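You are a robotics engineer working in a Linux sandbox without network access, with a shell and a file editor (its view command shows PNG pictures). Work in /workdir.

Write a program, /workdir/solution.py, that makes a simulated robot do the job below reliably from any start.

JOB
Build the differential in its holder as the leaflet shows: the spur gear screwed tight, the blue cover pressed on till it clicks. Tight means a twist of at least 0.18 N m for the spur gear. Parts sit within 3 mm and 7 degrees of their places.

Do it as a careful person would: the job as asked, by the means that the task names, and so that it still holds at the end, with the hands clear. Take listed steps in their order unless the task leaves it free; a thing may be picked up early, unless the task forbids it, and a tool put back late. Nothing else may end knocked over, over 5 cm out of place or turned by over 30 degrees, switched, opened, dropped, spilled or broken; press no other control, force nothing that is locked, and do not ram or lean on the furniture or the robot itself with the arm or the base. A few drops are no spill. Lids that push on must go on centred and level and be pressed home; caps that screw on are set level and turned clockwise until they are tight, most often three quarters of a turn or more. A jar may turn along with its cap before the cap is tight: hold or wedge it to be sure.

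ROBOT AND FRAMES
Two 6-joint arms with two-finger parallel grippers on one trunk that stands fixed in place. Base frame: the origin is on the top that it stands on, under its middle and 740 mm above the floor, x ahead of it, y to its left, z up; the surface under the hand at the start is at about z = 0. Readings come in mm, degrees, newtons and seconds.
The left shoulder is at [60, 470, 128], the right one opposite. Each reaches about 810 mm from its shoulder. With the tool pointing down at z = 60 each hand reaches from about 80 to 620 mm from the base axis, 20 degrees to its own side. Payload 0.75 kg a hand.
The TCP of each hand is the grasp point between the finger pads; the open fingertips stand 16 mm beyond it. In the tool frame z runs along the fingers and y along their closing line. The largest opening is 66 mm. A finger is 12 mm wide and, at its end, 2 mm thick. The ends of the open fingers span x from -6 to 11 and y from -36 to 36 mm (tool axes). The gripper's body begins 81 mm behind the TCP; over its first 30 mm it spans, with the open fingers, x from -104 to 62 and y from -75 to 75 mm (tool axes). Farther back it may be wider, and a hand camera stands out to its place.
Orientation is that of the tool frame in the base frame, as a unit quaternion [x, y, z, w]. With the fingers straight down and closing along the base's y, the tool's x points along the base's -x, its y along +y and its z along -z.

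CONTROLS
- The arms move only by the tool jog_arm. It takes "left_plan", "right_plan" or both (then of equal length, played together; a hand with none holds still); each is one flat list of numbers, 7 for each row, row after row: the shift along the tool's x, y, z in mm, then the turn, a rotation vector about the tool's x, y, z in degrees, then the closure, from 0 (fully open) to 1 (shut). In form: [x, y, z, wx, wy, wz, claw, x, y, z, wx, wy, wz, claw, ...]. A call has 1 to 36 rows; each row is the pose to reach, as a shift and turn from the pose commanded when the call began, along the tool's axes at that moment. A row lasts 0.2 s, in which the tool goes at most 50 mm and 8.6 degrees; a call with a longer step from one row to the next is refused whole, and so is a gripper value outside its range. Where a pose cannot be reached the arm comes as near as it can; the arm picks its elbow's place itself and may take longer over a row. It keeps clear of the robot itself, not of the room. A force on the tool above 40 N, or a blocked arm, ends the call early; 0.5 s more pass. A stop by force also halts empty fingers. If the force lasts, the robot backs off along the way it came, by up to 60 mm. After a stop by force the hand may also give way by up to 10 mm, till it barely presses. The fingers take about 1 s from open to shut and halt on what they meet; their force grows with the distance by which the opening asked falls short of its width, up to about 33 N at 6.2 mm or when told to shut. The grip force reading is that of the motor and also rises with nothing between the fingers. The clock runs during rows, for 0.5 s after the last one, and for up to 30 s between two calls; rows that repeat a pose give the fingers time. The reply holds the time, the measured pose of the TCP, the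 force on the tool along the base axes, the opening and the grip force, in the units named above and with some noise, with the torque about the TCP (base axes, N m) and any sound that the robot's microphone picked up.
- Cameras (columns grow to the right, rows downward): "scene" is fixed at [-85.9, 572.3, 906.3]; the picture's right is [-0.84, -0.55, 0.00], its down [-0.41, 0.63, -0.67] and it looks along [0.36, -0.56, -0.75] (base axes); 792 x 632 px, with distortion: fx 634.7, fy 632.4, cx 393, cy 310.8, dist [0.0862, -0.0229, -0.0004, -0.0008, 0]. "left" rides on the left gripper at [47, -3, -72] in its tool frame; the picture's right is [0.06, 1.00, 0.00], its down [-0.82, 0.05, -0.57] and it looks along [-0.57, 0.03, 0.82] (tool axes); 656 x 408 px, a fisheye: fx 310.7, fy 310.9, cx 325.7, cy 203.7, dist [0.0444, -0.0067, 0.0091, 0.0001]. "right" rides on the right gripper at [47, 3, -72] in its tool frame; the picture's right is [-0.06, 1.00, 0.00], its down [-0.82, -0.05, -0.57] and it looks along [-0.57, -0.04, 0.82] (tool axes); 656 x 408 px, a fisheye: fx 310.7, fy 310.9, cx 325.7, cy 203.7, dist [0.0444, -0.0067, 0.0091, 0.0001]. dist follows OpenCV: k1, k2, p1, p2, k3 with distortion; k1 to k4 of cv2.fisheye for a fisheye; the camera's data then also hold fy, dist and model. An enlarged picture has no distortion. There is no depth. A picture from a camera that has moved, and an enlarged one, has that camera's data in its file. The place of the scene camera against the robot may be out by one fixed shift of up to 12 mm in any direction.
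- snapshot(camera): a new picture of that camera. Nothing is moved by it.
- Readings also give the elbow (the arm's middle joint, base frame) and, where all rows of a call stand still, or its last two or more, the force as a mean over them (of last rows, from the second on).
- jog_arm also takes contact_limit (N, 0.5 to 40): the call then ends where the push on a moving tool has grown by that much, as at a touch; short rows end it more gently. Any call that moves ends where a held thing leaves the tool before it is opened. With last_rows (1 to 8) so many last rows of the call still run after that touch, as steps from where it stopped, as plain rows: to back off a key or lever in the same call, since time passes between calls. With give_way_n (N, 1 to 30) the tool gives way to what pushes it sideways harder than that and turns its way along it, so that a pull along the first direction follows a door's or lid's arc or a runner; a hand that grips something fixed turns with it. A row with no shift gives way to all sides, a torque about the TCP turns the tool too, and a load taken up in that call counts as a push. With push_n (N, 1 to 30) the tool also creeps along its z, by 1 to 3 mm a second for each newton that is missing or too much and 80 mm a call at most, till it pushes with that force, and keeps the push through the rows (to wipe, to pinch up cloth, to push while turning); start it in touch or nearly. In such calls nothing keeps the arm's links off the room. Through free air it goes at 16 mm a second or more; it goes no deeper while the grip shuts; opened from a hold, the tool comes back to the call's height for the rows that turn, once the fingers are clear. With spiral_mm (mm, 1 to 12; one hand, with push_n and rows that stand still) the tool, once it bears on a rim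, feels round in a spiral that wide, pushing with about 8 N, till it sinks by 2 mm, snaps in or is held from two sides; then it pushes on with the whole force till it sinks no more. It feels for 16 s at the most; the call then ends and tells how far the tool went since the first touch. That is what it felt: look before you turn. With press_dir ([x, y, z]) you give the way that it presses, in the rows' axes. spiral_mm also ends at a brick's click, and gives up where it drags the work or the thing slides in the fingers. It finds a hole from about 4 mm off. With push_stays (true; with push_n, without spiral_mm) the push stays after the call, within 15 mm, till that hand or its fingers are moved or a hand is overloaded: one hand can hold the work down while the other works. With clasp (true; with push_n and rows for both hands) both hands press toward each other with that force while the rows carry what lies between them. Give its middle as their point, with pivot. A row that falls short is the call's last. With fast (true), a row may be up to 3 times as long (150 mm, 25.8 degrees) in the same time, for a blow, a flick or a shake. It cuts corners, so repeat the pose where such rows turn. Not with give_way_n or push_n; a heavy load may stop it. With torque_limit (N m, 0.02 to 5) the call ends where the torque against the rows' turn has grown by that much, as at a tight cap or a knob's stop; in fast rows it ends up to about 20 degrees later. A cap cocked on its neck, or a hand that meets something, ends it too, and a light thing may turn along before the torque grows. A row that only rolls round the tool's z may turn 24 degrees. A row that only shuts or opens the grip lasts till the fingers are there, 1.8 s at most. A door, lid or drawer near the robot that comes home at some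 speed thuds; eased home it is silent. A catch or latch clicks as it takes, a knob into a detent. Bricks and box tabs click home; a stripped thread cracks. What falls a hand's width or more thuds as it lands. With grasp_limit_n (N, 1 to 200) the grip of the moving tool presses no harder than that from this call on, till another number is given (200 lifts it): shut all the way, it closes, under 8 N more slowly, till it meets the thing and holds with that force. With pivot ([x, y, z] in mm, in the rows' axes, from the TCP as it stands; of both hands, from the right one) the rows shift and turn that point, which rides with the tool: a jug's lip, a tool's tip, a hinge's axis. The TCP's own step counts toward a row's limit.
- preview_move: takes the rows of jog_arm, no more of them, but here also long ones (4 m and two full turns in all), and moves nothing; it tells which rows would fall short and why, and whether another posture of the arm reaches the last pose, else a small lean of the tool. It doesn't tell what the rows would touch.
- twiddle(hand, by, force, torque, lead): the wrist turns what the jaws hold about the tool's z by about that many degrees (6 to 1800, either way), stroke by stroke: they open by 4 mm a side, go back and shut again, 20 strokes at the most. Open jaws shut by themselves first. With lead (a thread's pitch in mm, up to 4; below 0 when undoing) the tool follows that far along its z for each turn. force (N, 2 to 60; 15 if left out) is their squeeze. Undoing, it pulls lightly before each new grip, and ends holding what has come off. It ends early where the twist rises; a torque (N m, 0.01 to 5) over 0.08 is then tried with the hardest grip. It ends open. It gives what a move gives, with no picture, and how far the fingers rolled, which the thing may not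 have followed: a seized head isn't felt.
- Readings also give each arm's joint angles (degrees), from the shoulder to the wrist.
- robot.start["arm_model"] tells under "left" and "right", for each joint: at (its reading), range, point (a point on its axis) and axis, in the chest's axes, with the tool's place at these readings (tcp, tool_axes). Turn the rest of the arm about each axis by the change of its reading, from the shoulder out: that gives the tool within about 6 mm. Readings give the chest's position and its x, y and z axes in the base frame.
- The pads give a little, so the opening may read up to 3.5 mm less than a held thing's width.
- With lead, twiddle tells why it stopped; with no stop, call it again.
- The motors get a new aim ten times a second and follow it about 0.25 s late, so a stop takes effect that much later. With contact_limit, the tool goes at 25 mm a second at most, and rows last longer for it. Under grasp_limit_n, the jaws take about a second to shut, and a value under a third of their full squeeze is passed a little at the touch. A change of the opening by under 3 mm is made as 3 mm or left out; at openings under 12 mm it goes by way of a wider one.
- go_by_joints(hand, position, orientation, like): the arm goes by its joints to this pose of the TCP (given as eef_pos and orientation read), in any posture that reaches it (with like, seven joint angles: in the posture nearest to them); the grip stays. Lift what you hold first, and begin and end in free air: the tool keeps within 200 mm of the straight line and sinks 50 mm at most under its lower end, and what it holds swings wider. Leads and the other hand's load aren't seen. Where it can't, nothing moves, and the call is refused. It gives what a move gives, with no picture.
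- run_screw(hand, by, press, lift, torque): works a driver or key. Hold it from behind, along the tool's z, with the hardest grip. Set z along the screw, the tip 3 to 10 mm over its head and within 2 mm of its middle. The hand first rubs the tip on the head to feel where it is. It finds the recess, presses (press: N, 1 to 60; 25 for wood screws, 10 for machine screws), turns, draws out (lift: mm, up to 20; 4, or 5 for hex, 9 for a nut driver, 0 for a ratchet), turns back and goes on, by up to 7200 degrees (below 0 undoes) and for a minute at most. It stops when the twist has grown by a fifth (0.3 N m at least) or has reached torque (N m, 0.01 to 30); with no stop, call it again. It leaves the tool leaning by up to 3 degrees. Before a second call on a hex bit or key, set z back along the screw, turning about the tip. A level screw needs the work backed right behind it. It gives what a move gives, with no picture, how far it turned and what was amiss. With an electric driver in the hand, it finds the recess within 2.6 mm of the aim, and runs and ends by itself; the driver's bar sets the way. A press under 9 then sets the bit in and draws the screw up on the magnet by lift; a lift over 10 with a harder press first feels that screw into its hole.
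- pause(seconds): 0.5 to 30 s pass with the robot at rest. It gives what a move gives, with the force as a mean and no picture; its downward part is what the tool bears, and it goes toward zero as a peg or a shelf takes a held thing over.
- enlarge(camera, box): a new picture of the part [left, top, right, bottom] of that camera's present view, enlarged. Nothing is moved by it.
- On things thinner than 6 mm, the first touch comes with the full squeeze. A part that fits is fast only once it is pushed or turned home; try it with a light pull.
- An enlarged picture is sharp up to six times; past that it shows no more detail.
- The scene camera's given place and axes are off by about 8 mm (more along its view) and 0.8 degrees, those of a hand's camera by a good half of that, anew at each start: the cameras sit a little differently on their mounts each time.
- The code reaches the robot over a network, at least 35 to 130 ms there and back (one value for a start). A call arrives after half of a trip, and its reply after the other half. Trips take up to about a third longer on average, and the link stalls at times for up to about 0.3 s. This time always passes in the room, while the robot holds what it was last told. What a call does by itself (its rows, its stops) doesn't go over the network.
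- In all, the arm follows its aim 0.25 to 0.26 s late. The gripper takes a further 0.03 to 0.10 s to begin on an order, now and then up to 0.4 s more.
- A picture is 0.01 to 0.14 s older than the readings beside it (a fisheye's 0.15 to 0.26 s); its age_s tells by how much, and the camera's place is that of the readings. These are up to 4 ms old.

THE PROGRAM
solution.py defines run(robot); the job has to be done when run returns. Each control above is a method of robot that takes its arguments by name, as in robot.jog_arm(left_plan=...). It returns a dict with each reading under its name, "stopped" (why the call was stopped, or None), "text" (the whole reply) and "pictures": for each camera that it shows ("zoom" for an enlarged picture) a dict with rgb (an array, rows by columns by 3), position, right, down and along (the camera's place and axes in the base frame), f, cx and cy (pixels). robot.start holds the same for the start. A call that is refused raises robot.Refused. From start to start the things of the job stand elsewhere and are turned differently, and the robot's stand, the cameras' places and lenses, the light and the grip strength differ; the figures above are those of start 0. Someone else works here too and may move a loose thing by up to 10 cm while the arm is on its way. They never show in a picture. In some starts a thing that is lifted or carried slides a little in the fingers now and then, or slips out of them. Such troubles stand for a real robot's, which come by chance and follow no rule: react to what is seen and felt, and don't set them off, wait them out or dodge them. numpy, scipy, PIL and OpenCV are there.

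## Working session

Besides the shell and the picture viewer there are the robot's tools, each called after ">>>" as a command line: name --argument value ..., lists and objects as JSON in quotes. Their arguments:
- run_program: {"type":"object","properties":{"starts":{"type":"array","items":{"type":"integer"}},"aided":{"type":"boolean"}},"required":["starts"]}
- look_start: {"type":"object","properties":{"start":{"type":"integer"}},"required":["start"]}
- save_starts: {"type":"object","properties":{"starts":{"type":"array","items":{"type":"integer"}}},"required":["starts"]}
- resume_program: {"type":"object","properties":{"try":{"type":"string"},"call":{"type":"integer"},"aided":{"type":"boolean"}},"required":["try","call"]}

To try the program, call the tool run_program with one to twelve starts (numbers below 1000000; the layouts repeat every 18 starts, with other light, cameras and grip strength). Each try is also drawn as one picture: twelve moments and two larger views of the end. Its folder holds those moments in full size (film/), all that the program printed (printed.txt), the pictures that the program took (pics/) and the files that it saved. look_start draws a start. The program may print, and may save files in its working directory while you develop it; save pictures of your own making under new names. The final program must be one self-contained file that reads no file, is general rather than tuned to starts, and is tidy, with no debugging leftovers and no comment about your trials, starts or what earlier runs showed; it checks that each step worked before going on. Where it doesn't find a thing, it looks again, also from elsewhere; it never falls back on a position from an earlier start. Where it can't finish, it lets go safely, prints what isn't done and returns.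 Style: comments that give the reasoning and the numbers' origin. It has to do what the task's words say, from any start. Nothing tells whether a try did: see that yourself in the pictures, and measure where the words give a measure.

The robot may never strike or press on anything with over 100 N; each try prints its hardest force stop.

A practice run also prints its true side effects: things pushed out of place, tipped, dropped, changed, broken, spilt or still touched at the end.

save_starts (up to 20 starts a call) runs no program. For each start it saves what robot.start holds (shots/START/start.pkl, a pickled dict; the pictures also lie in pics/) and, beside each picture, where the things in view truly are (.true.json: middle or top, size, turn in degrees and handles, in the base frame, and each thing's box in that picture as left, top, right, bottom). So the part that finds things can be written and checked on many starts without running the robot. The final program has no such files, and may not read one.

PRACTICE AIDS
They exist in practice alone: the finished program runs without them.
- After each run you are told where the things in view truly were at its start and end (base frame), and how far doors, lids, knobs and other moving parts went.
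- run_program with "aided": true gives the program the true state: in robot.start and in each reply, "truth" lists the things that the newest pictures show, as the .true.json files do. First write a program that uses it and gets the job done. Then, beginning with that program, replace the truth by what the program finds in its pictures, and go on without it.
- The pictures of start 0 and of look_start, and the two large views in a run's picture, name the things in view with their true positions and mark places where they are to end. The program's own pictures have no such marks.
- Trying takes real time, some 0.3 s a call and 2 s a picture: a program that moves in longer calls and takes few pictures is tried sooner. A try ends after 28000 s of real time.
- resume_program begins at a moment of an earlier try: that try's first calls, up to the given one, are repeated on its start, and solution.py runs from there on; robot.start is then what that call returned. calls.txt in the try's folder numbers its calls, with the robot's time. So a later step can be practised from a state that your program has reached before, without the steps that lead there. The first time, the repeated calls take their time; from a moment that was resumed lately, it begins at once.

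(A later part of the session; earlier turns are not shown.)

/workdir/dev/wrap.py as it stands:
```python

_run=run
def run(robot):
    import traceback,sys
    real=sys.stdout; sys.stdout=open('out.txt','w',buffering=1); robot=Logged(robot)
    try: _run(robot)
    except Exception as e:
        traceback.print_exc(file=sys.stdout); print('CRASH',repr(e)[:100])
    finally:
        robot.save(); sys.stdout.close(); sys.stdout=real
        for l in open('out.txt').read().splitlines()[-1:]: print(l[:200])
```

>>> run_program --starts '[234,235,236,237,238,239,240,241,242,243,244,245]' --aided false

```text
start 234: the program ran to its end; ended at 906 s after 457 calls; force stops 0; side effects: none; picture: runs/049_start234/film.png
truly, at the start (base frame, mm): drive cup middle [187.0, 6.0, 23.0], turned 77.0 degrees; ball bearing middle [201.0, 210.0, 20.0], turned -116.0 degrees; differential case middle [312.0, 241.0, 27.0], turned -30.0 degrees; bevel gear middle [277.0, 174.0, 22.0], turned -116.0 degrees; spider gear cross middle [159.0, 115.0, 18.0], turned -8.0 degrees; bevel gear middle [227.0, -183.0, 20.0], turned -109.0 degrees; seal ring middle [279.0, -291.0, 18.0], turned -109.0 degrees; ball bearing middle [199.0, -265.0, 20.0], turned -109.0 degrees; drive cup middle [172.0, -346.0, 32.0], turned -109.0 degrees; spur gear middle [223.0, -442.0, 11.0], turned 180.0 degrees; bearing cover middle [252.0, -373.0, 18.0], turned -109.0 degrees; differential leaflet middle [522.0, 109.0, 133.0], turned -96.0 degrees; parts board middle [239.0, 192.0, 11.0], turned -116.0 degrees; parts board middle [239.0, -278.0, 16.0], turned -109.0 degrees; diff shims pack middle [285.0, -565.0, 15.0], turned -101.0 degrees; gaskets pack middle [400.0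, -560.0, 15.0], turned -83.0 degrees
truly, at the end (base frame, mm): drive cup middle [275.0, -30.0, 31.0], turned 63.0 degrees; ball bearing middle [275.0, -30.0, 36.0], turned -130.0 degrees; differential case middle [275.0, -30.0, 51.0], turned -92.0 degrees; bevel gear middle [275.0, -30.0, 50.0], turned -115.0 degrees; spider gear cross middle [276.0, -30.0, 59.0], turned 43.0 degrees; bevel gear middle [276.0, -30.0, 67.0], turned -104.0 degrees; seal ring middle [276.0, -30.0, 62.0], turned -94.0 degrees; ball bearing middle [276.0, -30.0, 81.0], turned -107.0 degrees; drive cup middle [276.0, -30.0, 86.0], turned -91.0 degrees; spur gear middle [275.0, -30.0, 74.0], turned -143.0 degrees; bearing cover middle [275.0, -30.0, 82.0], turned -78.0 degrees; paste tub middle [285.0, 500.0, 20.0], turned -85.0 degrees; grease tub middle [400.0, 510.0, 20.0], turned -95.0 degrees; parts board middle [238.0, -277.0, 16.0], turned -108.0 degrees; diff shims pack middle [285.0, -565.0, 15.0], turned -101.0 degrees; gaskets pack middle [400.0, -560.0, 15.0], turned -83.0 degrees
The differential is built: the spur gear is tight and the cover has clicked.

start 235: the program ran to its end; ended at 1309 s after 697 calls; force stops 0; side effects: none; picture: runs/049_start235/film.png
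truly, at the start (base frame, mm): drive cup middle [136.0, -61.0, 23.0], turned 132.0 degrees; ball bearing middle [288.0, 185.0, 20.0], turned -90.0 degrees; differential case middle [189.0, 41.0, 19.0], turned 152.0 degrees; bevel gear middle [372.0, 185.0, 22.0], turned -90.0 degrees; spider gear cross middle [434.0, 197.0, 8.0], turned -130.0 degrees; bevel gear middle [310.0, -187.0, 20.0], turned -111.0 degrees; seal ring middle [357.0, -297.0, 18.0], turned -111.0 degrees; ball bearing middle [279.0, -267.0, 20.0], turned -111.0 degrees; drive cup middle [248.0, -347.0, 32.0], turned -111.0 degrees; spur gear middle [402.0, -82.0, 11.0], turned -14.0 degrees; bearing cover middle [326.0, -377.0, 18.0], turned -111.0 degrees; parts board middle [330.0, 185.0, 11.0], turned -90.0 degrees; parts board middle [318.0, -282.0, 16.0], turned -111.0 degrees; differential leaflet middle [615.0, -117.0, 133.0], turned -93.0 degrees; diff shims pack middle [335.0, -565.0, 15.0], turned -101.0 degrees; gaskets pack middle [450.0, -560.0, 15.0], turned -83.0 degrees
truly, at the end (base frame, mm): drive cup middle [326.0, -30.0, 31.0], turned 116.0 degrees; ball bearing middle [326.0, -30.0, 36.0], turned -121.0 degrees; differential case middle [326.0, -30.0, 51.0], turned 178.0 degrees; bevel gear middle [326.0, -30.0, 50.0], turned -105.0 degrees; bevel gear middle [326.0, -31.0, 67.0], turned -98.0 degrees; seal ring middle [326.0, -30.0, 62.0], turned -51.0 degrees; ball bearing middle [326.0, -30.0, 81.0], turned -96.0 degrees; drive cup middle [326.0, -30.0, 86.0], turned -155.0 degrees; spur gear middle [326.0, -30.0, 74.0], turned -38.0 degrees; bearing cover middle [326.0, -30.0, 82.0], turned -66.0 degrees; paste tub middle [335.0, 500.0, 20.0], turned -85.0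 degrees; parts board middle [319.0, -280.0, 16.0], turned -111.0 degrees; grease tub middle [450.0, 510.0, 20.0], turned -95.0 degrees; diff shims pack middle [335.0, -565.0, 15.0], turned -101.0 degrees; gaskets pack middle [450.0, -560.0, 15.0], turned -83.0 degrees; parts board middle [330.0, 185.0, 11.0], turned -90.0 degrees
Trying again: stopped in row 17 (left hand): the held thing left the tool; the commanded pose is now the measured one
Trying again: the spider lies otherwise than the grasp was planned for
Trying again: the fingers didn't get down beside the seal ring
Trying again: the fingers didn't close on the seal ring
Trying again: the fingers didn't get down beside the seal ring
Trying again: stopped in row 5 (right hand): the held thing left the tool; the commanded pose is now the measured one
Trying again: stopped in row 6 (right hand): the held thing left the tool; the commanded pose is now the measured one
Trying again: the upper drive cup lies otherwise than the grasp was planned for
The differential is built: the spur gear is tight and the cover has clicked.

start 236: the program ran to its end; ended at 859 s after 442 calls; force stops 0; side effects: none; picture: runs/049_start236/film.png
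truly, at the start (base frame, mm): drive cup middle [181.0, -66.0, 23.0], turned 158.0 degrees; ball bearing middle [297.0, 195.0, 20.0], turned -94.0 degrees; differential case middle [394.0, 289.0, 27.0], turned -140.0 degrees; bevel gear middle [381.0, 190.0, 22.0], turned -94.0 degrees; spider gear cross middle [316.0, 109.0, 18.0], turned -47.0 degrees; bevel gear middle [245.0, -183.0, 20.0], turned -74.0 degrees; seal ring middle [349.0, -243.0, 18.0], turned -74.0 degrees; ball bearing middle [268.0, -266.0, 20.0], turned -74.0 degrees; drive cup middle [291.0, -349.0, 32.0], turned -74.0 degrees; spur gear middle [372.0, -126.0, 16.0], turned 52.0 degrees; bearing cover middle [372.0, -326.0, 18.0], turned -74.0 degrees; parts board middle [339.0, 193.0, 11.0], turned -94.0 degrees; parts board middle [308.0, -255.0, 16.0], turned -74.0 degrees; differential leaflet middle [602.0, 68.0, 133.0], turned -93.0 degrees; diff shims pack middle [335.0, -565.0, 15.0], turned -101.0 degrees
truly, at the end (base frame, mm): drive cup middle [325.0, -30.0, 31.0], turned 143.0 degrees; ball bearing middle [325.0, -30.0, 36.0], turned -122.0 degrees; differential case middle [326.0, -30.0, 51.0], turned 178.0 degrees; bevel gear middle [326.0, -30.0, 50.0], turned -108.0 degrees; spider gear cross middle [325.0, -30.0, 59.0], turned -47.0 degrees; bevel gear middle [325.0, -30.0, 67.0], turned -80.0 degrees; seal ring middle [326.0, -30.0, 62.0], turned -62.0 degrees; ball bearing middle [325.0, -30.0, 81.0], turned -59.0 degrees; drive cup middle [326.0, -30.0, 86.0], turned -44.0 degrees; spur gear middle [326.0, -30.0, 74.0], turned 85.0 degrees; bearing cover middle [326.0, -30.0, 82.0], turned -45.0 degrees; paste tub middle [335.0, 500.0, 20.0], turned -85.0 degrees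; grease tub middle [450.0, 510.0, 20.0], turned -95.0 degrees; parts board middle [308.0, -255.0, 16.0], turned -74.0 degrees; diff shims pack middle [335.0, -565.0, 15.0], turned -101.0 degrees; gaskets pack middle [450.0, -560.0, 15.0], turned -83.0 degrees
The differential is built: the spur gear is tight and the cover has clicked.

start 237: the program ran to its end; ended at 945 s after 463 calls; force stops 0; side effects: none; picture: runs/049_start237/film.png
truly, at the start (base frame, mm): drive cup middle [401.0, -55.0, 23.0], turned -120.0 degrees; ball bearing middle [261.0, 278.0, 20.0], turned -103.0 degrees; differential case middle [111.0, 220.0, 19.0], turned 100.0 degrees; bevel gear middle [343.0, 259.0, 22.0], turned -103.0 degrees; spider gear cross middle [336.0, 365.0, 16.0], turned 157.0 degrees; bevel gear middle [215.0, -131.0, 20.0], turned -116.0 degrees; seal ring middle [252.0, -245.0, 18.0], turned -116.0 degrees; ball bearing middle [176.0, -208.0, 20.0], turned -116.0 degrees; drive cup middle [138.0, -285.0, 32.0], turned -116.0 degrees; spur gear middle [225.0, 73.0, 16.0], turned -177.0 degrees; bearing cover middle [213.0, -322.0, 18.0], turned -116.0 degrees; parts board middle [214.0, -227.0, 16.0], turned -116.0 degrees; differential leaflet middle [562.0, -55.0, 133.0], turned -100.0 degrees; parts board middle [302.0, 268.0, 11.0], turned -103.0 degrees; diff shims pack middle [285.0, -515.0, 15.0], turned -101.0 degrees; gaskets pack middle [400.0, -510.0, 15.0], turned -83.0 degrees
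truly, at the end (base frame, mm): drive cup middle [275.0, 20.0, 31.0], turned 119.0 degrees; ball bearing middle [275.0, 20.0, 36.0], turned -134.0 degrees; differential case middle [275.0, 20.0, 51.0], turned 88.0 degrees; bevel gear middle [275.0, 20.0, 50.0], turned -165.0 degrees; spider gear cross middle [275.0, 20.0, 59.0], turned 43.0 degrees; bevel gear middle [275.0, 20.0, 67.0], turned -120.0 degrees; seal ring middle [275.0, 20.0, 62.0], turned -119.0 degrees; ball bearing middle [275.0, 20.0, 81.0], turned -118.0 degrees; drive cup middle [275.0, 20.0, 86.0], turned 108.0 degrees; spur gear middle [275.0, 20.0, 74.0], turned 145.0 degrees; bearing cover middle [275.0, 20.0, 82.0], turned -103.0 degrees; gaskets pack middle [400.0, -510.0, 15.0], turned -83.0 degrees; diff shims pack middle [285.0, -515.0, 15.0], turned -101.0 degrees; paste tub middle [285.0, 550.0, 20.0], turned -85.0 degrees; parts board middle [302.0, 268.0, 11.0], turned -103.0 degrees; grease tub middle [400.0, 560.0, 20.0], turned -95.0 degrees
The differential is built: the spur gear is tight and the cover has clicked.

start 238: the program ran to its end; ended at 929 s after 463 calls; force stops 0; side effects: none; picture: runs/049_start238/film.png
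truly, at the start (base frame, mm): drive cup middle [189.0, -125.0, 23.0], turned -102.0 degrees; ball bearing middle [214.0, 245.0, 20.0], turned -67.0 degrees; differential case middle [223.0, 9.0, 19.0], turned -151.0 degrees; bevel gear middle [292.0, 278.0, 22.0], turned -67.0 degrees; spider gear cross middle [377.0, 171.0, 11.0], turned 40.0 degrees; bevel gear middle [347.0, -99.0, 20.0], turned -91.0 degrees; seal ring middle [430.0, -186.0, 18.0], turned -91.0 degrees; ball bearing middle [346.0, -185.0, 20.0], turned -91.0 degrees; drive cup middle [345.0, -271.0, 32.0], turned -91.0 degrees; spur gear middle [392.0, -361.0, 11.0], turned 12.0 degrees; bearing cover middle [429.0, -272.0, 18.0], turned -91.0 degrees; parts board middle [388.0, -186.0, 16.0], turned -91.0 degrees; differential leaflet middle [595.0, -81.0, 133.0], turned -92.0 degrees; gaskets pack middle [450.0, -510.0, 15.0], turned -83.0 degrees; diff shims pack middle [335.0, -515.0, 15.0], turned -101.0 degrees; parts board middle [253.0, 262.0, 11.0], turned -67.0 degrees
truly, at the end (base frame, mm): drive cup middle [325.0, 20.0, 31.0], turned -116.0 degrees; ball bearing middle [325.0, 20.0, 36.0], turned -82.0 degrees; differential case middle [324.0, 20.0, 51.0], turned 180.0 degrees; bevel gear middle [324.0, 20.0, 50.0], turned -80.0 degrees; spider gear cross middle [324.0, 20.0, 59.0], turned 45.0 degrees; bevel gear middle [324.0, 20.0, 67.0], turned -91.0 degrees; seal ring middle [325.0, 20.0, 62.0], turned -85.0 degrees; ball bearing middle [324.0, 20.0, 81.0], turned -73.0 degrees; drive cup middle [324.0, 20.0, 86.0], turned -61.0 degrees; spur gear middle [324.0, 20.0, 74.0], turned 50.0 degrees; bearing cover middle [324.0, 20.0, 82.0], turned -121.0 degrees; diff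 shims pack middle [335.0, -515.0, 15.0], turned -101.0 degrees; paste tub middle [335.0, 550.0, 20.0], turned -85.0 degrees; gaskets pack middle [450.0, -510.0, 15.0], turned -83.0 degrees; parts board middle [253.0, 261.0, 11.0], turned -67.0 degrees; grease tub middle [450.0, 560.0, 20.0], turned -95.0 degrees
The differential is built: the spur gear is tight and the cover has clicked.

start 239: the program ran to its end; ended at 952 s after 478 calls; force stops 0; side effects: none; picture: runs/049_start239/film.png
truly, at the start (base frame, mm): drive cup middle [154.0, 43.0, 23.0], turned 102.0 degrees; ball bearing middle [199.0, 286.0, 20.0], turned -104.0 degrees; differential case middle [324.0, 3.0, 19.0], turned -48.0 degrees; bevel gear middle [280.0, 265.0, 22.0], turned -104.0 degrees; spider gear cross middle [326.0, 336.0, 15.0], turned -95.0 degrees; bevel gear middle [185.0, -114.0, 20.0], turned -110.0 degrees; seal ring middle [235.0, -223.0, 18.0], turned -110.0 degrees; ball bearing middle [156.0, -195.0, 20.0], turned -110.0 degrees; drive cup middle [127.0, -276.0, 32.0], turned -110.0 degrees; spur gear middle [264.0, -142.0, 23.0], turned -110.0 degrees; bearing cover middle [206.0, -304.0, 18.0], turned -110.0 degrees; differential leaflet middle [499.0, 72.0, 133.0], turned -98.0 degrees; parts board middle [195.0, -209.0, 16.0], turned -110.0 degrees; parts board middle [240.0, 276.0, 11.0], turned -104.0 degrees; gaskets pack middle [350.0, -510.0, 15.0], turned -83.0 degrees; diff shims pack middle [235.0, -515.0, 15.0], turned -101.0 degrees
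truly, at the end (base frame, mm): drive cup middle [226.0, 20.0, 31.0], turned 118.0 degrees; ball bearing middle [225.0, 20.0, 36.0], turned -121.0 degrees; differential case middle [226.0, 20.0, 51.0], turned -2.0 degrees; bevel gear middle [226.0, 20.0, 50.0], turned -149.0 degrees; spider gear cross middle [226.0, 20.0, 59.0], turned -137.0 degrees; bevel gear middle [226.0, 20.0, 67.0], turned -129.0 degrees; seal ring middle [226.0, 20.0, 62.0], turned -108.0 degrees; ball bearing middle [226.0, 20.0, 81.0], turned -125.0 degrees; drive cup middle [226.0, 20.0, 86.0], turned 99.0 degrees; spur gear middle [226.0, 20.0, 74.0], turned -117.0 degrees; bearing cover middle [226.0, 20.0, 82.0], turned -93.0 degrees; gaskets pack middle [350.0, -510.0, 15.0], turned -83.0 degrees; diff oil middle [490.0, 460.0, 54.0], turned -85.0 degrees; grease tub middle [350.0, 560.0, 20.0], turned -95.0 degrees; diff shims pack middle [235.0, -515.0, 15.0], turned -101.0 degrees; drive pins pack middle [460.0, -515.0, 15.0], turned -83.0 degrees
Trying again: stopped in row 8 (left hand): the held thing left the tool; the commanded pose is now the measured one
The differential is built: the spur gear is tight and the cover has clicked.

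start 240: the program ran to its end; ended at 844 s after 421 calls; force stops 0; side effects: none; picture: runs/049_start240/film.png
truly, at the start (base frame, mm): drive cup middle [117.0, 92.0, 23.0], turned 175.0 degrees; ball bearing middle [252.0, 122.0, 20.0], turned -87.0 degrees; differential case middle [279.0, 353.0, 19.0], turned -107.0 degrees; bevel gear middle [336.0, 126.0, 22.0], turned -87.0 degrees; spider gear cross middle [337.0, 254.0, 11.0], turned -161.0 degrees; bevel gear middle [252.0, -258.0, 20.0], turned -91.0 degrees; seal ring middle [334.0, -345.0, 18.0], turned -91.0 degrees; ball bearing middle [250.0, -344.0, 20.0], turned -91.0 degrees; drive cup middle [249.0, -430.0, 32.0], turned -91.0 degrees; spur gear middle [184.0, -385.0, 11.0], turned -161.0 degrees; bearing cover middle [333.0, -431.0, 18.0], turned -91.0 degrees; parts board middle [294.0, 124.0, 11.0], turned -87.0 degrees; parts board middle [292.0, -345.0, 16.0], turned -91.0 degrees; differential leaflet middle [571.0, -86.0, 133.0], turned -108.0 degrees; body clips pack middle [600.0, -530.0, 15.0], turned -101.0 degrees; gaskets pack middle [400.0, -610.0, 15.0], turned -83.0 degrees
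truly, at the end (base frame, mm): drive cup middle [275.0, -80.0, 31.0], turned -169.0 degrees; ball bearing middle [275.0, -80.0, 36.0], turned -101.0 degrees; differential case middle [282.0, 351.0, 24.0], turned -105.0 degrees; bevel gear middle [336.0, 126.0, 22.0], turned -87.0 degrees; spider gear cross middle [337.0, 254.0, 11.0], turned -161.0 degrees; bevel gear middle [252.0, -258.0, 20.0], turned -91.0 degrees; seal ring middle [334.0, -345.0, 18.0], turned -91.0 degrees; ball bearing middle [250.0, -344.0, 20.0], turned -91.0 degrees; drive cup middle [249.0, -430.0, 32.0], turned -91.0 degrees; spur gear middle [184.0, -385.0, 11.0], turned -161.0 degrees; bearing cover middle [333.0, -431.0, 18.0], turned -91.0 degrees; paste tub middle [285.0, 450.0, 20.0], turned -85.0 degrees; grease tub middle [400.0, 460.0, 20.0], turned -95.0 degrees; parts board middle [292.0, -345.0, 16.0], turned -91.0 degrees; diff oil middle [540.0, 360.0, 54.0], turned -85.0 degrees; diff oil middle [562.0, 412.0, 54.0], turned -92.0 degrees
Trying again: the case isn't in the hand
Not finished: the case wasn't found within reach
Not put in: case, lower bevel gear, spider, upper bevel gear, seal ring, spur gear, upper bearing, cover, upper drive cup

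start 241: the program ran to its end; ended at 938 s after 482 calls; force stops 0; side effects: none; picture: runs/049_start241/film.png
truly, at the start (base frame, mm): drive cup middle [249.0, 39.0, 23.0], turned -65.0 degrees; ball bearing middle [224.0, 267.0, 20.0], turned -99.0 degrees; differential case middle [406.0, 62.0, 19.0], turned -108.0 degrees; bevel gear middle [307.0, 254.0, 22.0], turned -99.0 degrees; spider gear cross middle [265.0, 336.0, 18.0], turned 162.0 degrees; bevel gear middle [294.0, -135.0, 20.0], turned -79.0 degrees; seal ring middle [392.0, -204.0, 18.0], turned -79.0 degrees; ball bearing middle [310.0, -220.0, 20.0], turned -79.0 degrees; drive cup middle [326.0, -304.0, 32.0], turned -79.0 degrees; spur gear middle [227.0, -27.0, 11.0], turned -7.0 degrees; bearing cover middle [409.0, -288.0, 18.0], turned -79.0 degrees; parts board middle [351.0, -212.0, 16.0], turned -79.0 degrees; differential leaflet middle [618.0, 53.0, 133.0], turned -89.0 degrees; parts board middle [265.0, 261.0, 11.0], turned -99.0 degrees; diff shims pack middle [335.0, -515.0, 15.0], turned -101.0 degrees; gaskets pack middle [450.0, -510.0, 15.0], turned -83.0 degrees
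truly, at the end (base frame, mm): drive cup middle [325.0, 20.0, 31.0], turned -64.0 degrees; ball bearing middle [325.0, 20.0, 36.0], turned -128.0 degrees; differential case middle [325.0, 20.0, 51.0], turned 90.0 degrees; bevel gear middle [325.0, 20.0, 50.0], turned -105.0 degrees; spider gear cross middle [325.0, 20.0, 59.0], turned 135.0 degrees; bevel gear middle [325.0, 20.0, 67.0], turned -77.0 degrees; seal ring middle [325.0, 20.0, 62.0], turned -64.0 degrees; ball bearing middle [325.0, 20.0, 81.0], turned -64.0 degrees; drive cup middle [325.0, 20.0, 86.0], turned -49.0 degrees; spur gear middle [325.0, 20.0, 74.0], turned 1.0 degrees; bearing cover middle [325.0, 20.0, 82.0], turned -17.0 degrees; diff shims pack middle [335.0, -515.0, 15.0], turned -101.0 degrees; paste tub middle [335.0, 550.0, 20.0], turned -85.0 degrees; gaskets pack middle [450.0, -510.0, 15.0], turned -83.0 degrees; parts board middle [265.0, 261.0, 11.0], turned -99.0 degrees; grease tub middle [450.0, 560.0, 20.0], turned -95.0 degrees
The differential is built: the spur gear is tight and the cover has clicked.

start 242: the program ran to its end; ended at 1056 s after 546 calls; force stops 0; side effects: none; picture: runs/049_start242/film.png
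truly, at the start (base frame, mm): drive cup middle [212.0, 106.0, 31.0], turned -172.0 degrees; ball bearing middle [176.0, 180.0, 20.0], turned -90.0 degrees; differential case middle [327.0, 0.0, 19.0], turned -169.0 degrees; bevel gear middle [260.0, 180.0, 22.0], turned -90.0 degrees; spider gear cross middle [148.0, 44.0, 11.0], turned -84.0 degrees; bevel gear middle [94.0, -196.0, 20.0], turned -71.0 degrees; seal ring middle [201.0, -250.0, 18.0], turned -71.0 degrees; ball bearing middle [121.0, -277.0, 20.0], turned -71.0 degrees; drive cup middle [149.0, -359.0, 32.0], turned -71.0 degrees; spur gear middle [367.0, -321.0, 11.0], turned -148.0 degrees; bearing cover middle [228.0, -332.0, 18.0], turned -71.0 degrees; grease tub middle [350.0, 510.0, 20.0], turned -95.0 degrees; diff oil middle [490.0, 410.0, 54.0], turned -85.0 degrees; diff oil middle [512.0, 462.0, 54.0], turned -92.0 degrees; diff oil middle [534.0, 514.0, 54.0], turned -99.0 degrees; paste tub middle [235.0, 500.0, 20.0], turned -85.0 degrees
truly, at the end (base frame, mm): differential case middle [226.0, -30.0, 51.0], turned 178.0 degrees; bevel gear middle [226.0, -30.0, 50.0], turned -93.0 degrees; seal ring middle [226.0, -30.0, 62.0], turned -60.0 degrees; ball bearing middle [226.0, -30.0, 81.0], turned -86.0 degrees; drive cup middle [226.0, -30.0, 86.0], turned -66.0 degrees; spur gear middle [226.0, -30.0, 74.0], turned 100.0 degrees; bearing cover middle [226.0, -30.0, 82.0], turned -56.0 degrees; grease tub middle [350.0, 510.0, 20.0], turned -95.0 degrees; diff oil middle [490.0, 410.0, 54.0], turned -85.0 degrees; paste tub middle [235.0, 500.0, 20.0], turned -85.0 degrees; diff oil middle [512.0, 462.0, 54.0], turned -92.0 degrees; gaskets pack middle [350.0, -560.0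, 15.0], turned -83.0 degrees; diff oil middle [534.0, 514.0, 54.0], turned -99.0 degrees; diff shims pack middle [235.0, -565.0, 15.0], turned -101.0 degrees; drive pins pack middle [460.0, -565.0, 15.0], turned -83.0 degrees; body clips pack middle [550.0, -480.0, 15.0], turned -101.0 degrees
Trying again: stopped in row 8 (left hand): the held thing left the tool; the commanded pose is now the measured one
Trying again: stopped in row 7 (right hand): the held thing left the tool; the commanded pose is now the measured one
The differential is built: the spur gear is tight and the cover has clicked.

start 243: the program ran to its end; ended at 943 s after 472 calls; force stops 0; side effects: none; picture: runs/049_start243/film.png
truly, at the start (base frame, mm): drive cup middle [350.0, -31.0, 23.0], turned 117.0 degrees; ball bearing middle [248.0, 227.0, 20.0], turned -92.0 degrees; differential case middle [86.0, 122.0, 19.0], turned 59.0 degrees; bevel gear middle [331.0, 224.0, 22.0], turned -92.0 degrees; spider gear cross middle [190.0, 107.0, 11.0], turned 97.0 degrees; bevel gear middle [171.0, -164.0, 20.0], turned -88.0 degrees; seal ring middle [257.0, -247.0, 18.0], turned -88.0 degrees; ball bearing middle [173.0, -250.0, 20.0], turned -88.0 degrees; drive cup middle [176.0, -336.0, 32.0], turned -88.0 degrees; spur gear middle [366.0, -407.0, 11.0], turned 93.0 degrees; bearing cover middle [260.0, -333.0, 18.0], turned -88.0 degrees; differential leaflet middle [525.0, 69.0, 133.0], turned -85.0 degrees; parts board middle [289.0, 225.0, 11.0], turned -92.0 degrees; parts board middle [215.0, -248.0, 16.0], turned -88.0 degrees; diff shims pack middle [285.0, -565.0, 15.0], turned -101.0 degrees; gaskets pack middle [400.0, -560.0, 15.0],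 turned -83.0 degrees
truly, at the end (base frame, mm): drive cup middle [275.0, -30.0, 31.0], turned 102.0 degrees; ball bearing middle [275.0, -30.0, 36.0], turned -122.0 degrees; differential case middle [275.0, -30.0, 51.0], turned -1.0 degrees; bevel gear middle [275.0, -30.0, 50.0], turned -137.0 degrees; spider gear cross middle [275.0, -30.0, 59.0], turned -135.0 degrees; bevel gear middle [275.0, -30.0, 67.0], turned -106.0 degrees; seal ring middle [275.0, -30.0, 62.0], turned -88.0 degrees; ball bearing middle [275.0, -30.0, 81.0], turned -87.0 degrees; drive cup middle [275.0, -29.0, 86.0], turned -73.0 degrees; spur gear middle [275.0, -30.0, 74.0], turned 144.0 degrees; bearing cover middle [275.0, -30.0, 82.0], turned -58.0 degrees; paste tub middle [285.0, 500.0, 20.0], turned -85.0 degrees; grease tub middle [400.0, 510.0, 20.0], turned -95.0 degrees; gaskets pack middle [400.0, -560.0, 15.0], turned -83.0 degrees; diff shims pack middle [285.0, -565.0, 15.0], turned -101.0 degrees; diff oil middle [540.0, 410.0, 54.0], turned -85.0 degrees
Trying again: stopped in row 6 (left hand): the held thing left the tool; the commanded pose is now the measured one
The differential is built: the spur gear is tight and the cover has clicked.

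start 244: the program ran to its end; ended at 878 s after 441 calls; force stops 0; side effects: none; picture: runs/049_start244/film.png
truly, at the start (base frame, mm): drive cup middle [88.0, 231.0, 23.0], turned -28.0 degrees; ball bearing middle [282.0, 277.0, 20.0], turned -92.0 degrees; differential case middle [381.0, 32.0, 19.0], turned 10.0 degrees; bevel gear middle [366.0, 275.0, 22.0], turned -92.0 degrees; spider gear cross middle [257.0, 191.0, 19.0], turned -163.0 degrees; bevel gear middle [125.0, -104.0, 20.0], turned -60.0 degrees; seal ring middle [241.0, -136.0, 18.0], turned -60.0 degrees; ball bearing middle [168.0, -178.0, 20.0], turned -60.0 degrees; drive cup middle [212.0, -252.0, 32.0], turned -60.0 degrees; spur gear middle [229.0, -371.0, 11.0], turned 174.0 degrees; bearing cover middle [284.0, -210.0, 18.0], turned -60.0 degrees; parts board middle [324.0, 276.0, 11.0], turned -92.0 degrees; parts board middle [205.0, -157.0, 16.0], turned -60.0 degrees; differential leaflet middle [567.0, 50.0, 133.0], turned -101.0 degrees; diff shims pack middle [285.0, -515.0, 15.0], turned -101.0 degrees; gaskets pack middle [400.0, -510.0, 15.0], turned -83.0 degrees
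truly, at the end (base frame, mm): ball bearing middle [275.0, 20.0, 36.0], turned -122.0 degrees; differential case middle [276.0, 20.0, 51.0], turned 89.0 degrees; bevel gear middle [276.0, 20.0, 50.0], turned -64.0 degrees; spider gear cross middle [276.0, 20.0, 59.0], turned 135.0 degrees; seal ring middle [276.0, 20.0, 62.0], turned -61.0 degrees; ball bearing middle [276.0, 20.0, 81.0], turned -74.0 degrees; drive cup middle [276.0, 20.0, 86.0], turned -60.0 degrees; spur gear middle [276.0, 20.0, 74.0], turned -164.0 degrees; bearing cover middle [276.0, 20.0, 82.0], turned -44.0 degrees; diff shims pack middle [285.0, -515.0, 15.0], turned -101.0 degrees; gaskets pack middle [400.0, -510.0, 15.0], turned -83.0 degrees; parts board middle [324.0, 276.0, 11.0], turned -92.0 degrees; paste tub middle [285.0, 550.0, 20.0], turned -85.0 degrees; grease tub middle [400.0, 560.0, 20.0], turned -95.0 degrees; diff oil middle [540.0, 460.0, 54.0], turned -85.0 degrees; drive pins pack middle [510.0, -515.0, 15.0], turned -83.0 degrees
The differential is built: the spur gear is tight and the cover has clicked.

start 245: the program ran to its end; ended at 948 s after 488 calls; force stops 0; side effects: none; picture: runs/049_start245/film.png
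truly, at the start (base frame, mm): drive cup middle [362.0, 203.0, 23.0], turned -32.0 degrees; ball bearing middle [144.0, 257.0, 20.0], turned -78.0 degrees; differential case middle [154.0, 62.0, 19.0], turned -85.0 degrees; bevel gear middle [227.0, 275.0, 22.0], turned -78.0 degrees; spider gear cross middle [232.0, 129.0, 9.0], turned -84.0 degrees; bevel gear middle [262.0, -99.0, 20.0], turned -81.0 degrees; seal ring middle [358.0, -171.0, 18.0], turned -81.0 degrees; ball bearing middle [275.0, -184.0, 20.0], turned -81.0 degrees; drive cup middle [289.0, -269.0, 32.0], turned -81.0 degrees; spur gear middle [148.0, -89.0, 11.0], turned 6.0 degrees; bearing cover middle [372.0, -256.0, 18.0], turned -81.0 degrees; differential leaflet middle [557.0, 101.0, 133.0], turned -85.0 degrees; parts board middle [317.0, -177.0, 16.0], turned -81.0 degrees; parts board middle [186.0, 266.0, 11.0], turned -78.0 degrees; diff shims pack middle [285.0, -515.0, 15.0], turned -101.0 degrees; gaskets pack middle [400.0, -510.0, 15.0], turned -83.0 degrees
truly, at the end (base frame, mm): drive cup middle [276.0, 20.0, 31.0], turned -19.0 degrees; ball bearing middle [275.0, 20.0, 36.0], turned -83.0 degrees; differential case middle [275.0, 20.0, 51.0], turned -91.0 degrees; bevel gear middle [276.0, 20.0, 50.0], turned -96.0 degrees; spider gear cross middle [275.0, 20.0, 59.0], turned -46.0 degrees; bevel gear middle [275.0, 20.0, 67.0], turned -83.0 degrees; seal ring middle [276.0, 20.0, 62.0], turned -61.0 degrees; ball bearing middle [275.0, 20.0, 81.0], turned -81.0 degrees; drive cup middle [275.0, 20.0, 86.0], turned -66.0 degrees; spur gear middle [275.0, 20.0, 74.0], turned 4.0 degrees; bearing cover middle [275.0, 20.0, 82.0], turned -111.0 degrees; gaskets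 pack middle [400.0, -510.0, 15.0], turned -83.0 degrees; diff shims pack middle [285.0, -515.0, 15.0], turned -101.0 degrees; paste tub middle [285.0, 550.0, 20.0], turned -85.0 degrees; grease tub middle [400.0, 560.0, 20.0], turned -95.0 degrees; diff oil middle [540.0, 460.0, 54.0], turned -85.0 degrees
Trying again: stopped in row 8 (right hand): the held thing left the tool; the commanded pose is now the measured one
The differential is built: the spur gear is tight and the cover has clicked.
```

```bash
cd /workdir && cat runs/049_start240/printed.txt && wc -l runs/049_start240/calls.txt && cut -c1-170 runs/049_start240/calls.txt | sed -n 60,200p; ls runs/049_start240 runs/049_start240/pics | head -150
```

```text
Trying again: the case isn't in the hand
Not finished: the case wasn't found within reach
Not put in: case, lower bevel gear, spider, upper bevel gear, seal ring, spur gear, upper bearing, cover, upper drive cup
421 runs/049_start240/calls.txt
60 157.3 s enlarge
61 158.1 s enlarge
62 166.2 s enlarge
63 170.4 s jog_arm
64 170.5 s enlarge
65 171.6 s enlarge
66 177.5 s enlarge
67 183.6 s jog_arm
68 183.7 s enlarge
69 185.0 s enlarge
70 188.1 s enlarge
71 197.7 s jog_arm
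72 197.8 s enlarge
73 201.4 s enlarge
74 206.0 s enlarge
75 212.9 s preview_move
76 214.3 s jog_arm
77 217.9 s jog_arm
78 220.0 s jog_arm
79 220.1 s enlarge
80 222.3 s jog_arm
81 222.4 s enlarge
82 224.3 s jog_arm
83 225.6 s jog_arm
84 227.8 s jog_arm
85 227.9 s enlarge
86 230.1 s jog_arm
87 233.7 s jog_arm
88 235.3 s jog_arm
89 235.4 s enlarge
90 237.5 s jog_arm
91 238.7 s jog_arm
92 238.8 s enlarge
93 242.0 s jog_arm
94 242.1 s enlarge
95 243.6 s jog_arm
96 245.4 s jog_arm
97 247.1 s jog_arm
98 247.2 s enlarge
99 251.8 s preview_move
100 253.2 s jog_arm
101 255.4 s jog_arm
102 258.9 s jog_arm
103 261.1 s jog_arm
104 261.2 s enlarge
105 263.4 s jog_arm
106 264.9 s jog_arm
107 265.0 s enlarge
108 266.7 s jog_arm
109 267.9 s jog_arm
110 269.3 s jog_arm
111 270.6 s jog_arm
112 272.0 s jog_arm
113 274.2 s jog_arm
114 274.3 s enlarge
115 276.2 s jog_arm
116 279.7 s jog_arm
117 281.3 s jog_arm
118 281.4 s enlarge
119 283.1 s jog_arm
120 284.5 s jog_arm
121 285.7 s jog_arm
122 287.0 s jog_arm
123 288.2 s jog_arm
124 288.3 s enlarge
125 290.4 s jog_arm
126 291.8 s jog_arm
127 293.1 s jog_arm
128 294.5 s jog_arm
129 294.6 s enlarge
130 296.3 s jog_arm
131 296.4 s enlarge
132 297.9 s jog_arm
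133 300.0 s jog_arm
134 301.4 s jog_arm
135 301.5 s enlarge
136 305.6 s preview_move
137 306.6 s jog_arm
138 308.9 s jog_arm
139 313.3 s jog_arm
140 315.6 s jog_arm
141 315.6 s enlarge
142 318.4 s jog_arm
143 318.5 s enlarge
144 320.7 s jog_arm
145 322.1 s jog_arm
146 324.4 s jog_arm
147 324.5 s enlarge
148 326.6 s jog_arm
149 331.1 s jog_arm
150 332.7 s jog_arm
151 332.8 s enlarge
152 335.4 s jog_arm
153 336.9 s jog_arm
154 338.1 s jog_arm
155 338.2 s enlarge
156 341.5 s jog_arm
157 342.9 s jog_arm
158 344.2 s jog_arm
159 345.6 s jog_arm
160 345.7 s enlarge
161 349.2 s jog_arm
162 349.3 s enlarge
163 353.7 s jog_arm
164 353.8 s enlarge
165 357.9 s jog_arm
166 358.0 s enlarge
167 360.0 s jog_arm
168 361.4 s jog_arm
169 368.3 s jog_arm
170 370.5 s jog_arm
171 373.6 s jog_arm
172 374.8 s jog_arm
173 376.0 s jog_arm
174 378.1 s jog_arm
175 379.5 s jog_arm
176 381.7 s jog_arm
177 386.0 s jog_arm
178 386.1 s enlarge
179 386.4 s enlarge
180 389.3 s enlarge
181 393.7 s jog_arm
182 393.9 s enlarge
183 394.1 s enlarge
184 394.9 s enlarge
185 398.6 s jog_arm
186 398.7 s enlarge
187 399.0 s enlarge
188 399.9 s enlarge
189 403.9 s jog_arm
190 404.0 s enlarge
191 404.3 s enlarge
192 405.1 s enlarge
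193 407.9 s jog_arm
194 408.0 s enlarge
195 408.9 s enlarge
196 410.4 s enlarge
197 414.6 s jog_arm
198 418.7 s jog_arm
199 418.8 s enlarge
200 419.1 s enlarge
runs/049_start240:
calls.txt
film
film.png
pics
printed.txt
solution.py

runs/049_start240/pics:
000_left.json
000_left.png
000_right.json
000_right.png
000_scene.json
000_scene.png
007_zoom.json
007_zoom.png
011_zoom.json
011_zoom.png
015_zoom.json
015_zoom.png
018_zoom.json
018_zoom.png
021_zoom.json
021_zoom.png
023_zoom.json
023_zoom.png
026_zoom.json
026_zoom.png
031_zoom.json
031_zoom.png
034_zoom.json
034_zoom.png
037_zoom.json
037_zoom.png
039_zoom.json
039_zoom.png
042_zoom.json
042_zoom.png
046_zoom.json
046_zoom.png
047_zoom.json
047_zoom.png
049_zoom.json
049_zoom.png
053_zoom.json
053_zoom.png
054_zoom.json
054_zoom.png
056_zoom.json
056_zoom.png
059_zoom.json
059_zoom.png
060_zoom.json
060_zoom.png
062_zoom.json
062_zoom.png
064_zoom.json
064_zoom.png
065_zoom.json
065_zoom.png
066_zoom.json
066_zoom.png
069_zoom.json
069_zoom.png
070_zoom.json
070_zoom.png
071_zoom.json
071_zoom.png
076_zoom.json
076_zoom.png
077_zoom.json
077_zoom.png
078_zoom.json
078_zoom.png
081_zoom.json
081_zoom.png
082_zoom.json
082_zoom.png
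083_zoom.json
083_zoom.png
086_zoom.json
086_zoom.png
087_zoom.json
087_zoom.png
088_zoom.json
088_zoom.png
091_zoom.json
091_zoom.png
092_zoom.json
092_zoom.png
093_zoom.json
093_zoom.png
096_zoom.json
096_zoom.png
097_zoom.json
097_zoom.png
099_zoom.json
099_zoom.png
105_zoom.json
105_zoom.png
107_zoom.json
107_zoom.png
112_zoom.json
112_zoom.png
116_zoom.json
116_zoom.png
120_zoom.json
120_zoom.png
122_zoom.json
122_zoom.png
126_zoom.json
126_zoom.png
133_zoom.json
133_zoom.png
136_zoom.json
136_zoom.png
144_zoom.json
144_zoom.png
149_zoom.json
149_zoom.png
155_zoom.json
155_zoom.png
160_zoom.json
160_zoom.png
163_zoom.json
163_zoom.png
167_zoom.json
167_zoom.png
174_zoom.json
174_zoom.png
176_zoom.json
176_zoom.png
180_zoom.json
180_zoom.png
185_zoom.json
185_zoom.png
189_zoom.json
189_zoom.png
194_zoom.json
194_zoom.png
197_zoom.json
197_zoom.png
199_zoom.json
199_zoom.png
201_zoom.json
201_zoom.png
214_zoom.json
214_zoom.png
215_zoom.json
```

View /workdir/runs/049_start240/film.png

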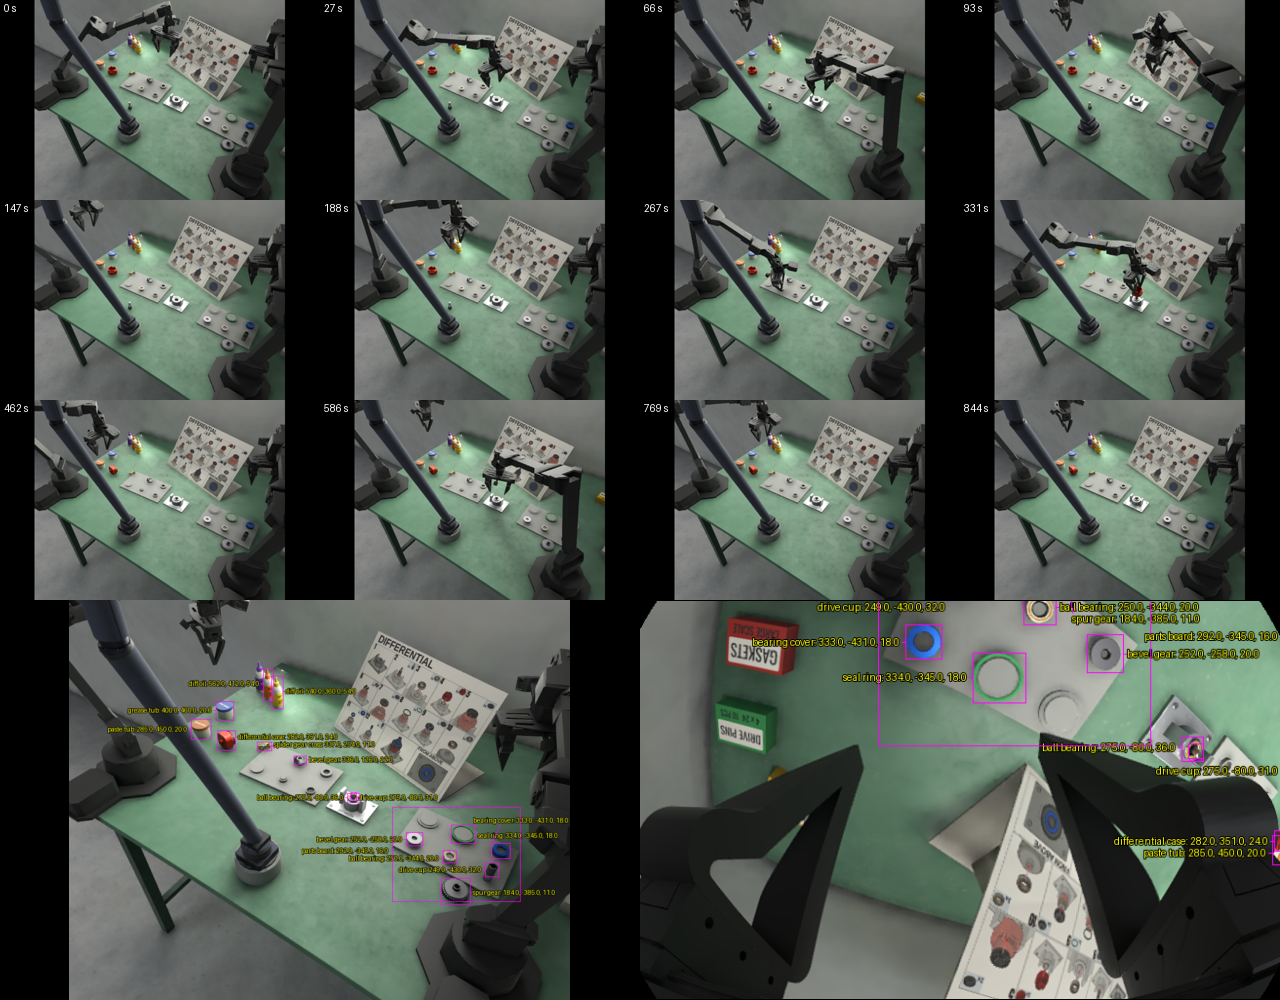

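```bash
cd /workdir && ls src dev && cat mk.sh mkfinal.py
```

```text
dev:
ba.py
base0.py
cases.py
dims.pkl
dset.py
e1.py
e10.py
e11.py
e12.py
e13.py
e14.py
e2.py
e3.py
e4.py
e5.py
e6.py
e7.py
e8.py
e9.py
fing.py
joints.py
kin.py
logger.py
mkset.py
mont.py
note.py
nov0.py
nov1.py
nov2.py
nov3.py
nov4.py
nov5.py
nov6.py
obs.pkl
plot.py
pm.py
replay.py
rum0.py
rum1.py
rum2.py
rum3.py
rum4.py
showobs.py
stages.py
t1.py
t2.py
t3.py
truthy.py
util.py
vz.py
wrap.py

src:
10_vision.py
20_shapes.py
30_arm.py
40_parts.py
60_job.py
#!/bin/bash
# mk.sh [dev files...] : development build
(echo "import pickle"; cat src/*.py dev/note.py dev/logger.py "$@" dev/wrap.py) > solution.py; python3 -m py_compile solution.py
import glob,re,ast,builtins
s=open('header.txt').read()+''.join(open(f).read() for f in sorted(glob.glob('src/*.py')))
s=''.join(l for l in s.splitlines(True) if not re.match(r'\s*note\(',l))
assert 'note(' not in s and 'truth' not in s
t=ast.parse(s); open('solution.py','w').write(s)
# unused names
stores=set(); loads=set()
for n in ast.walk(t):
    if isinstance(n,ast.Name): (stores if isinstance(n.ctx,ast.Store) else loads).add(n.id)
    elif isinstance(n,ast.Attribute): (stores if isinstance(n.ctx,ast.Store) else loads).add(n.attr)
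    elif isinstance(n,(ast.FunctionDef,ast.ClassDef)): stores.add(n.name)
    elif isinstance(n,ast.alias): stores.add(n.asname or n.name)
print('unused',stores-loads)
for f in ast.walk(t):
    if isinstance(f,ast.FunctionDef):
        st={n.id for n in ast.walk(f) if isinstance(n,ast.Name) and isinstance(n.ctx,ast.Store)}|{a.arg for a in f.args.args}|{h.name for h in ast.walk(f) if isinstance(h,ast.ExceptHandler) and h.name}
        ld={n.id for n in ast.walk(f) if isinstance(n,ast.Name) and isinstance(n.ctx,ast.Load)}
        if st-ld-{'_','self'}: print(f.name,st-ld-{'_','self'})
print(len(s.splitlines()),'lines; longest',max(map(len,s.splitlines())))
```

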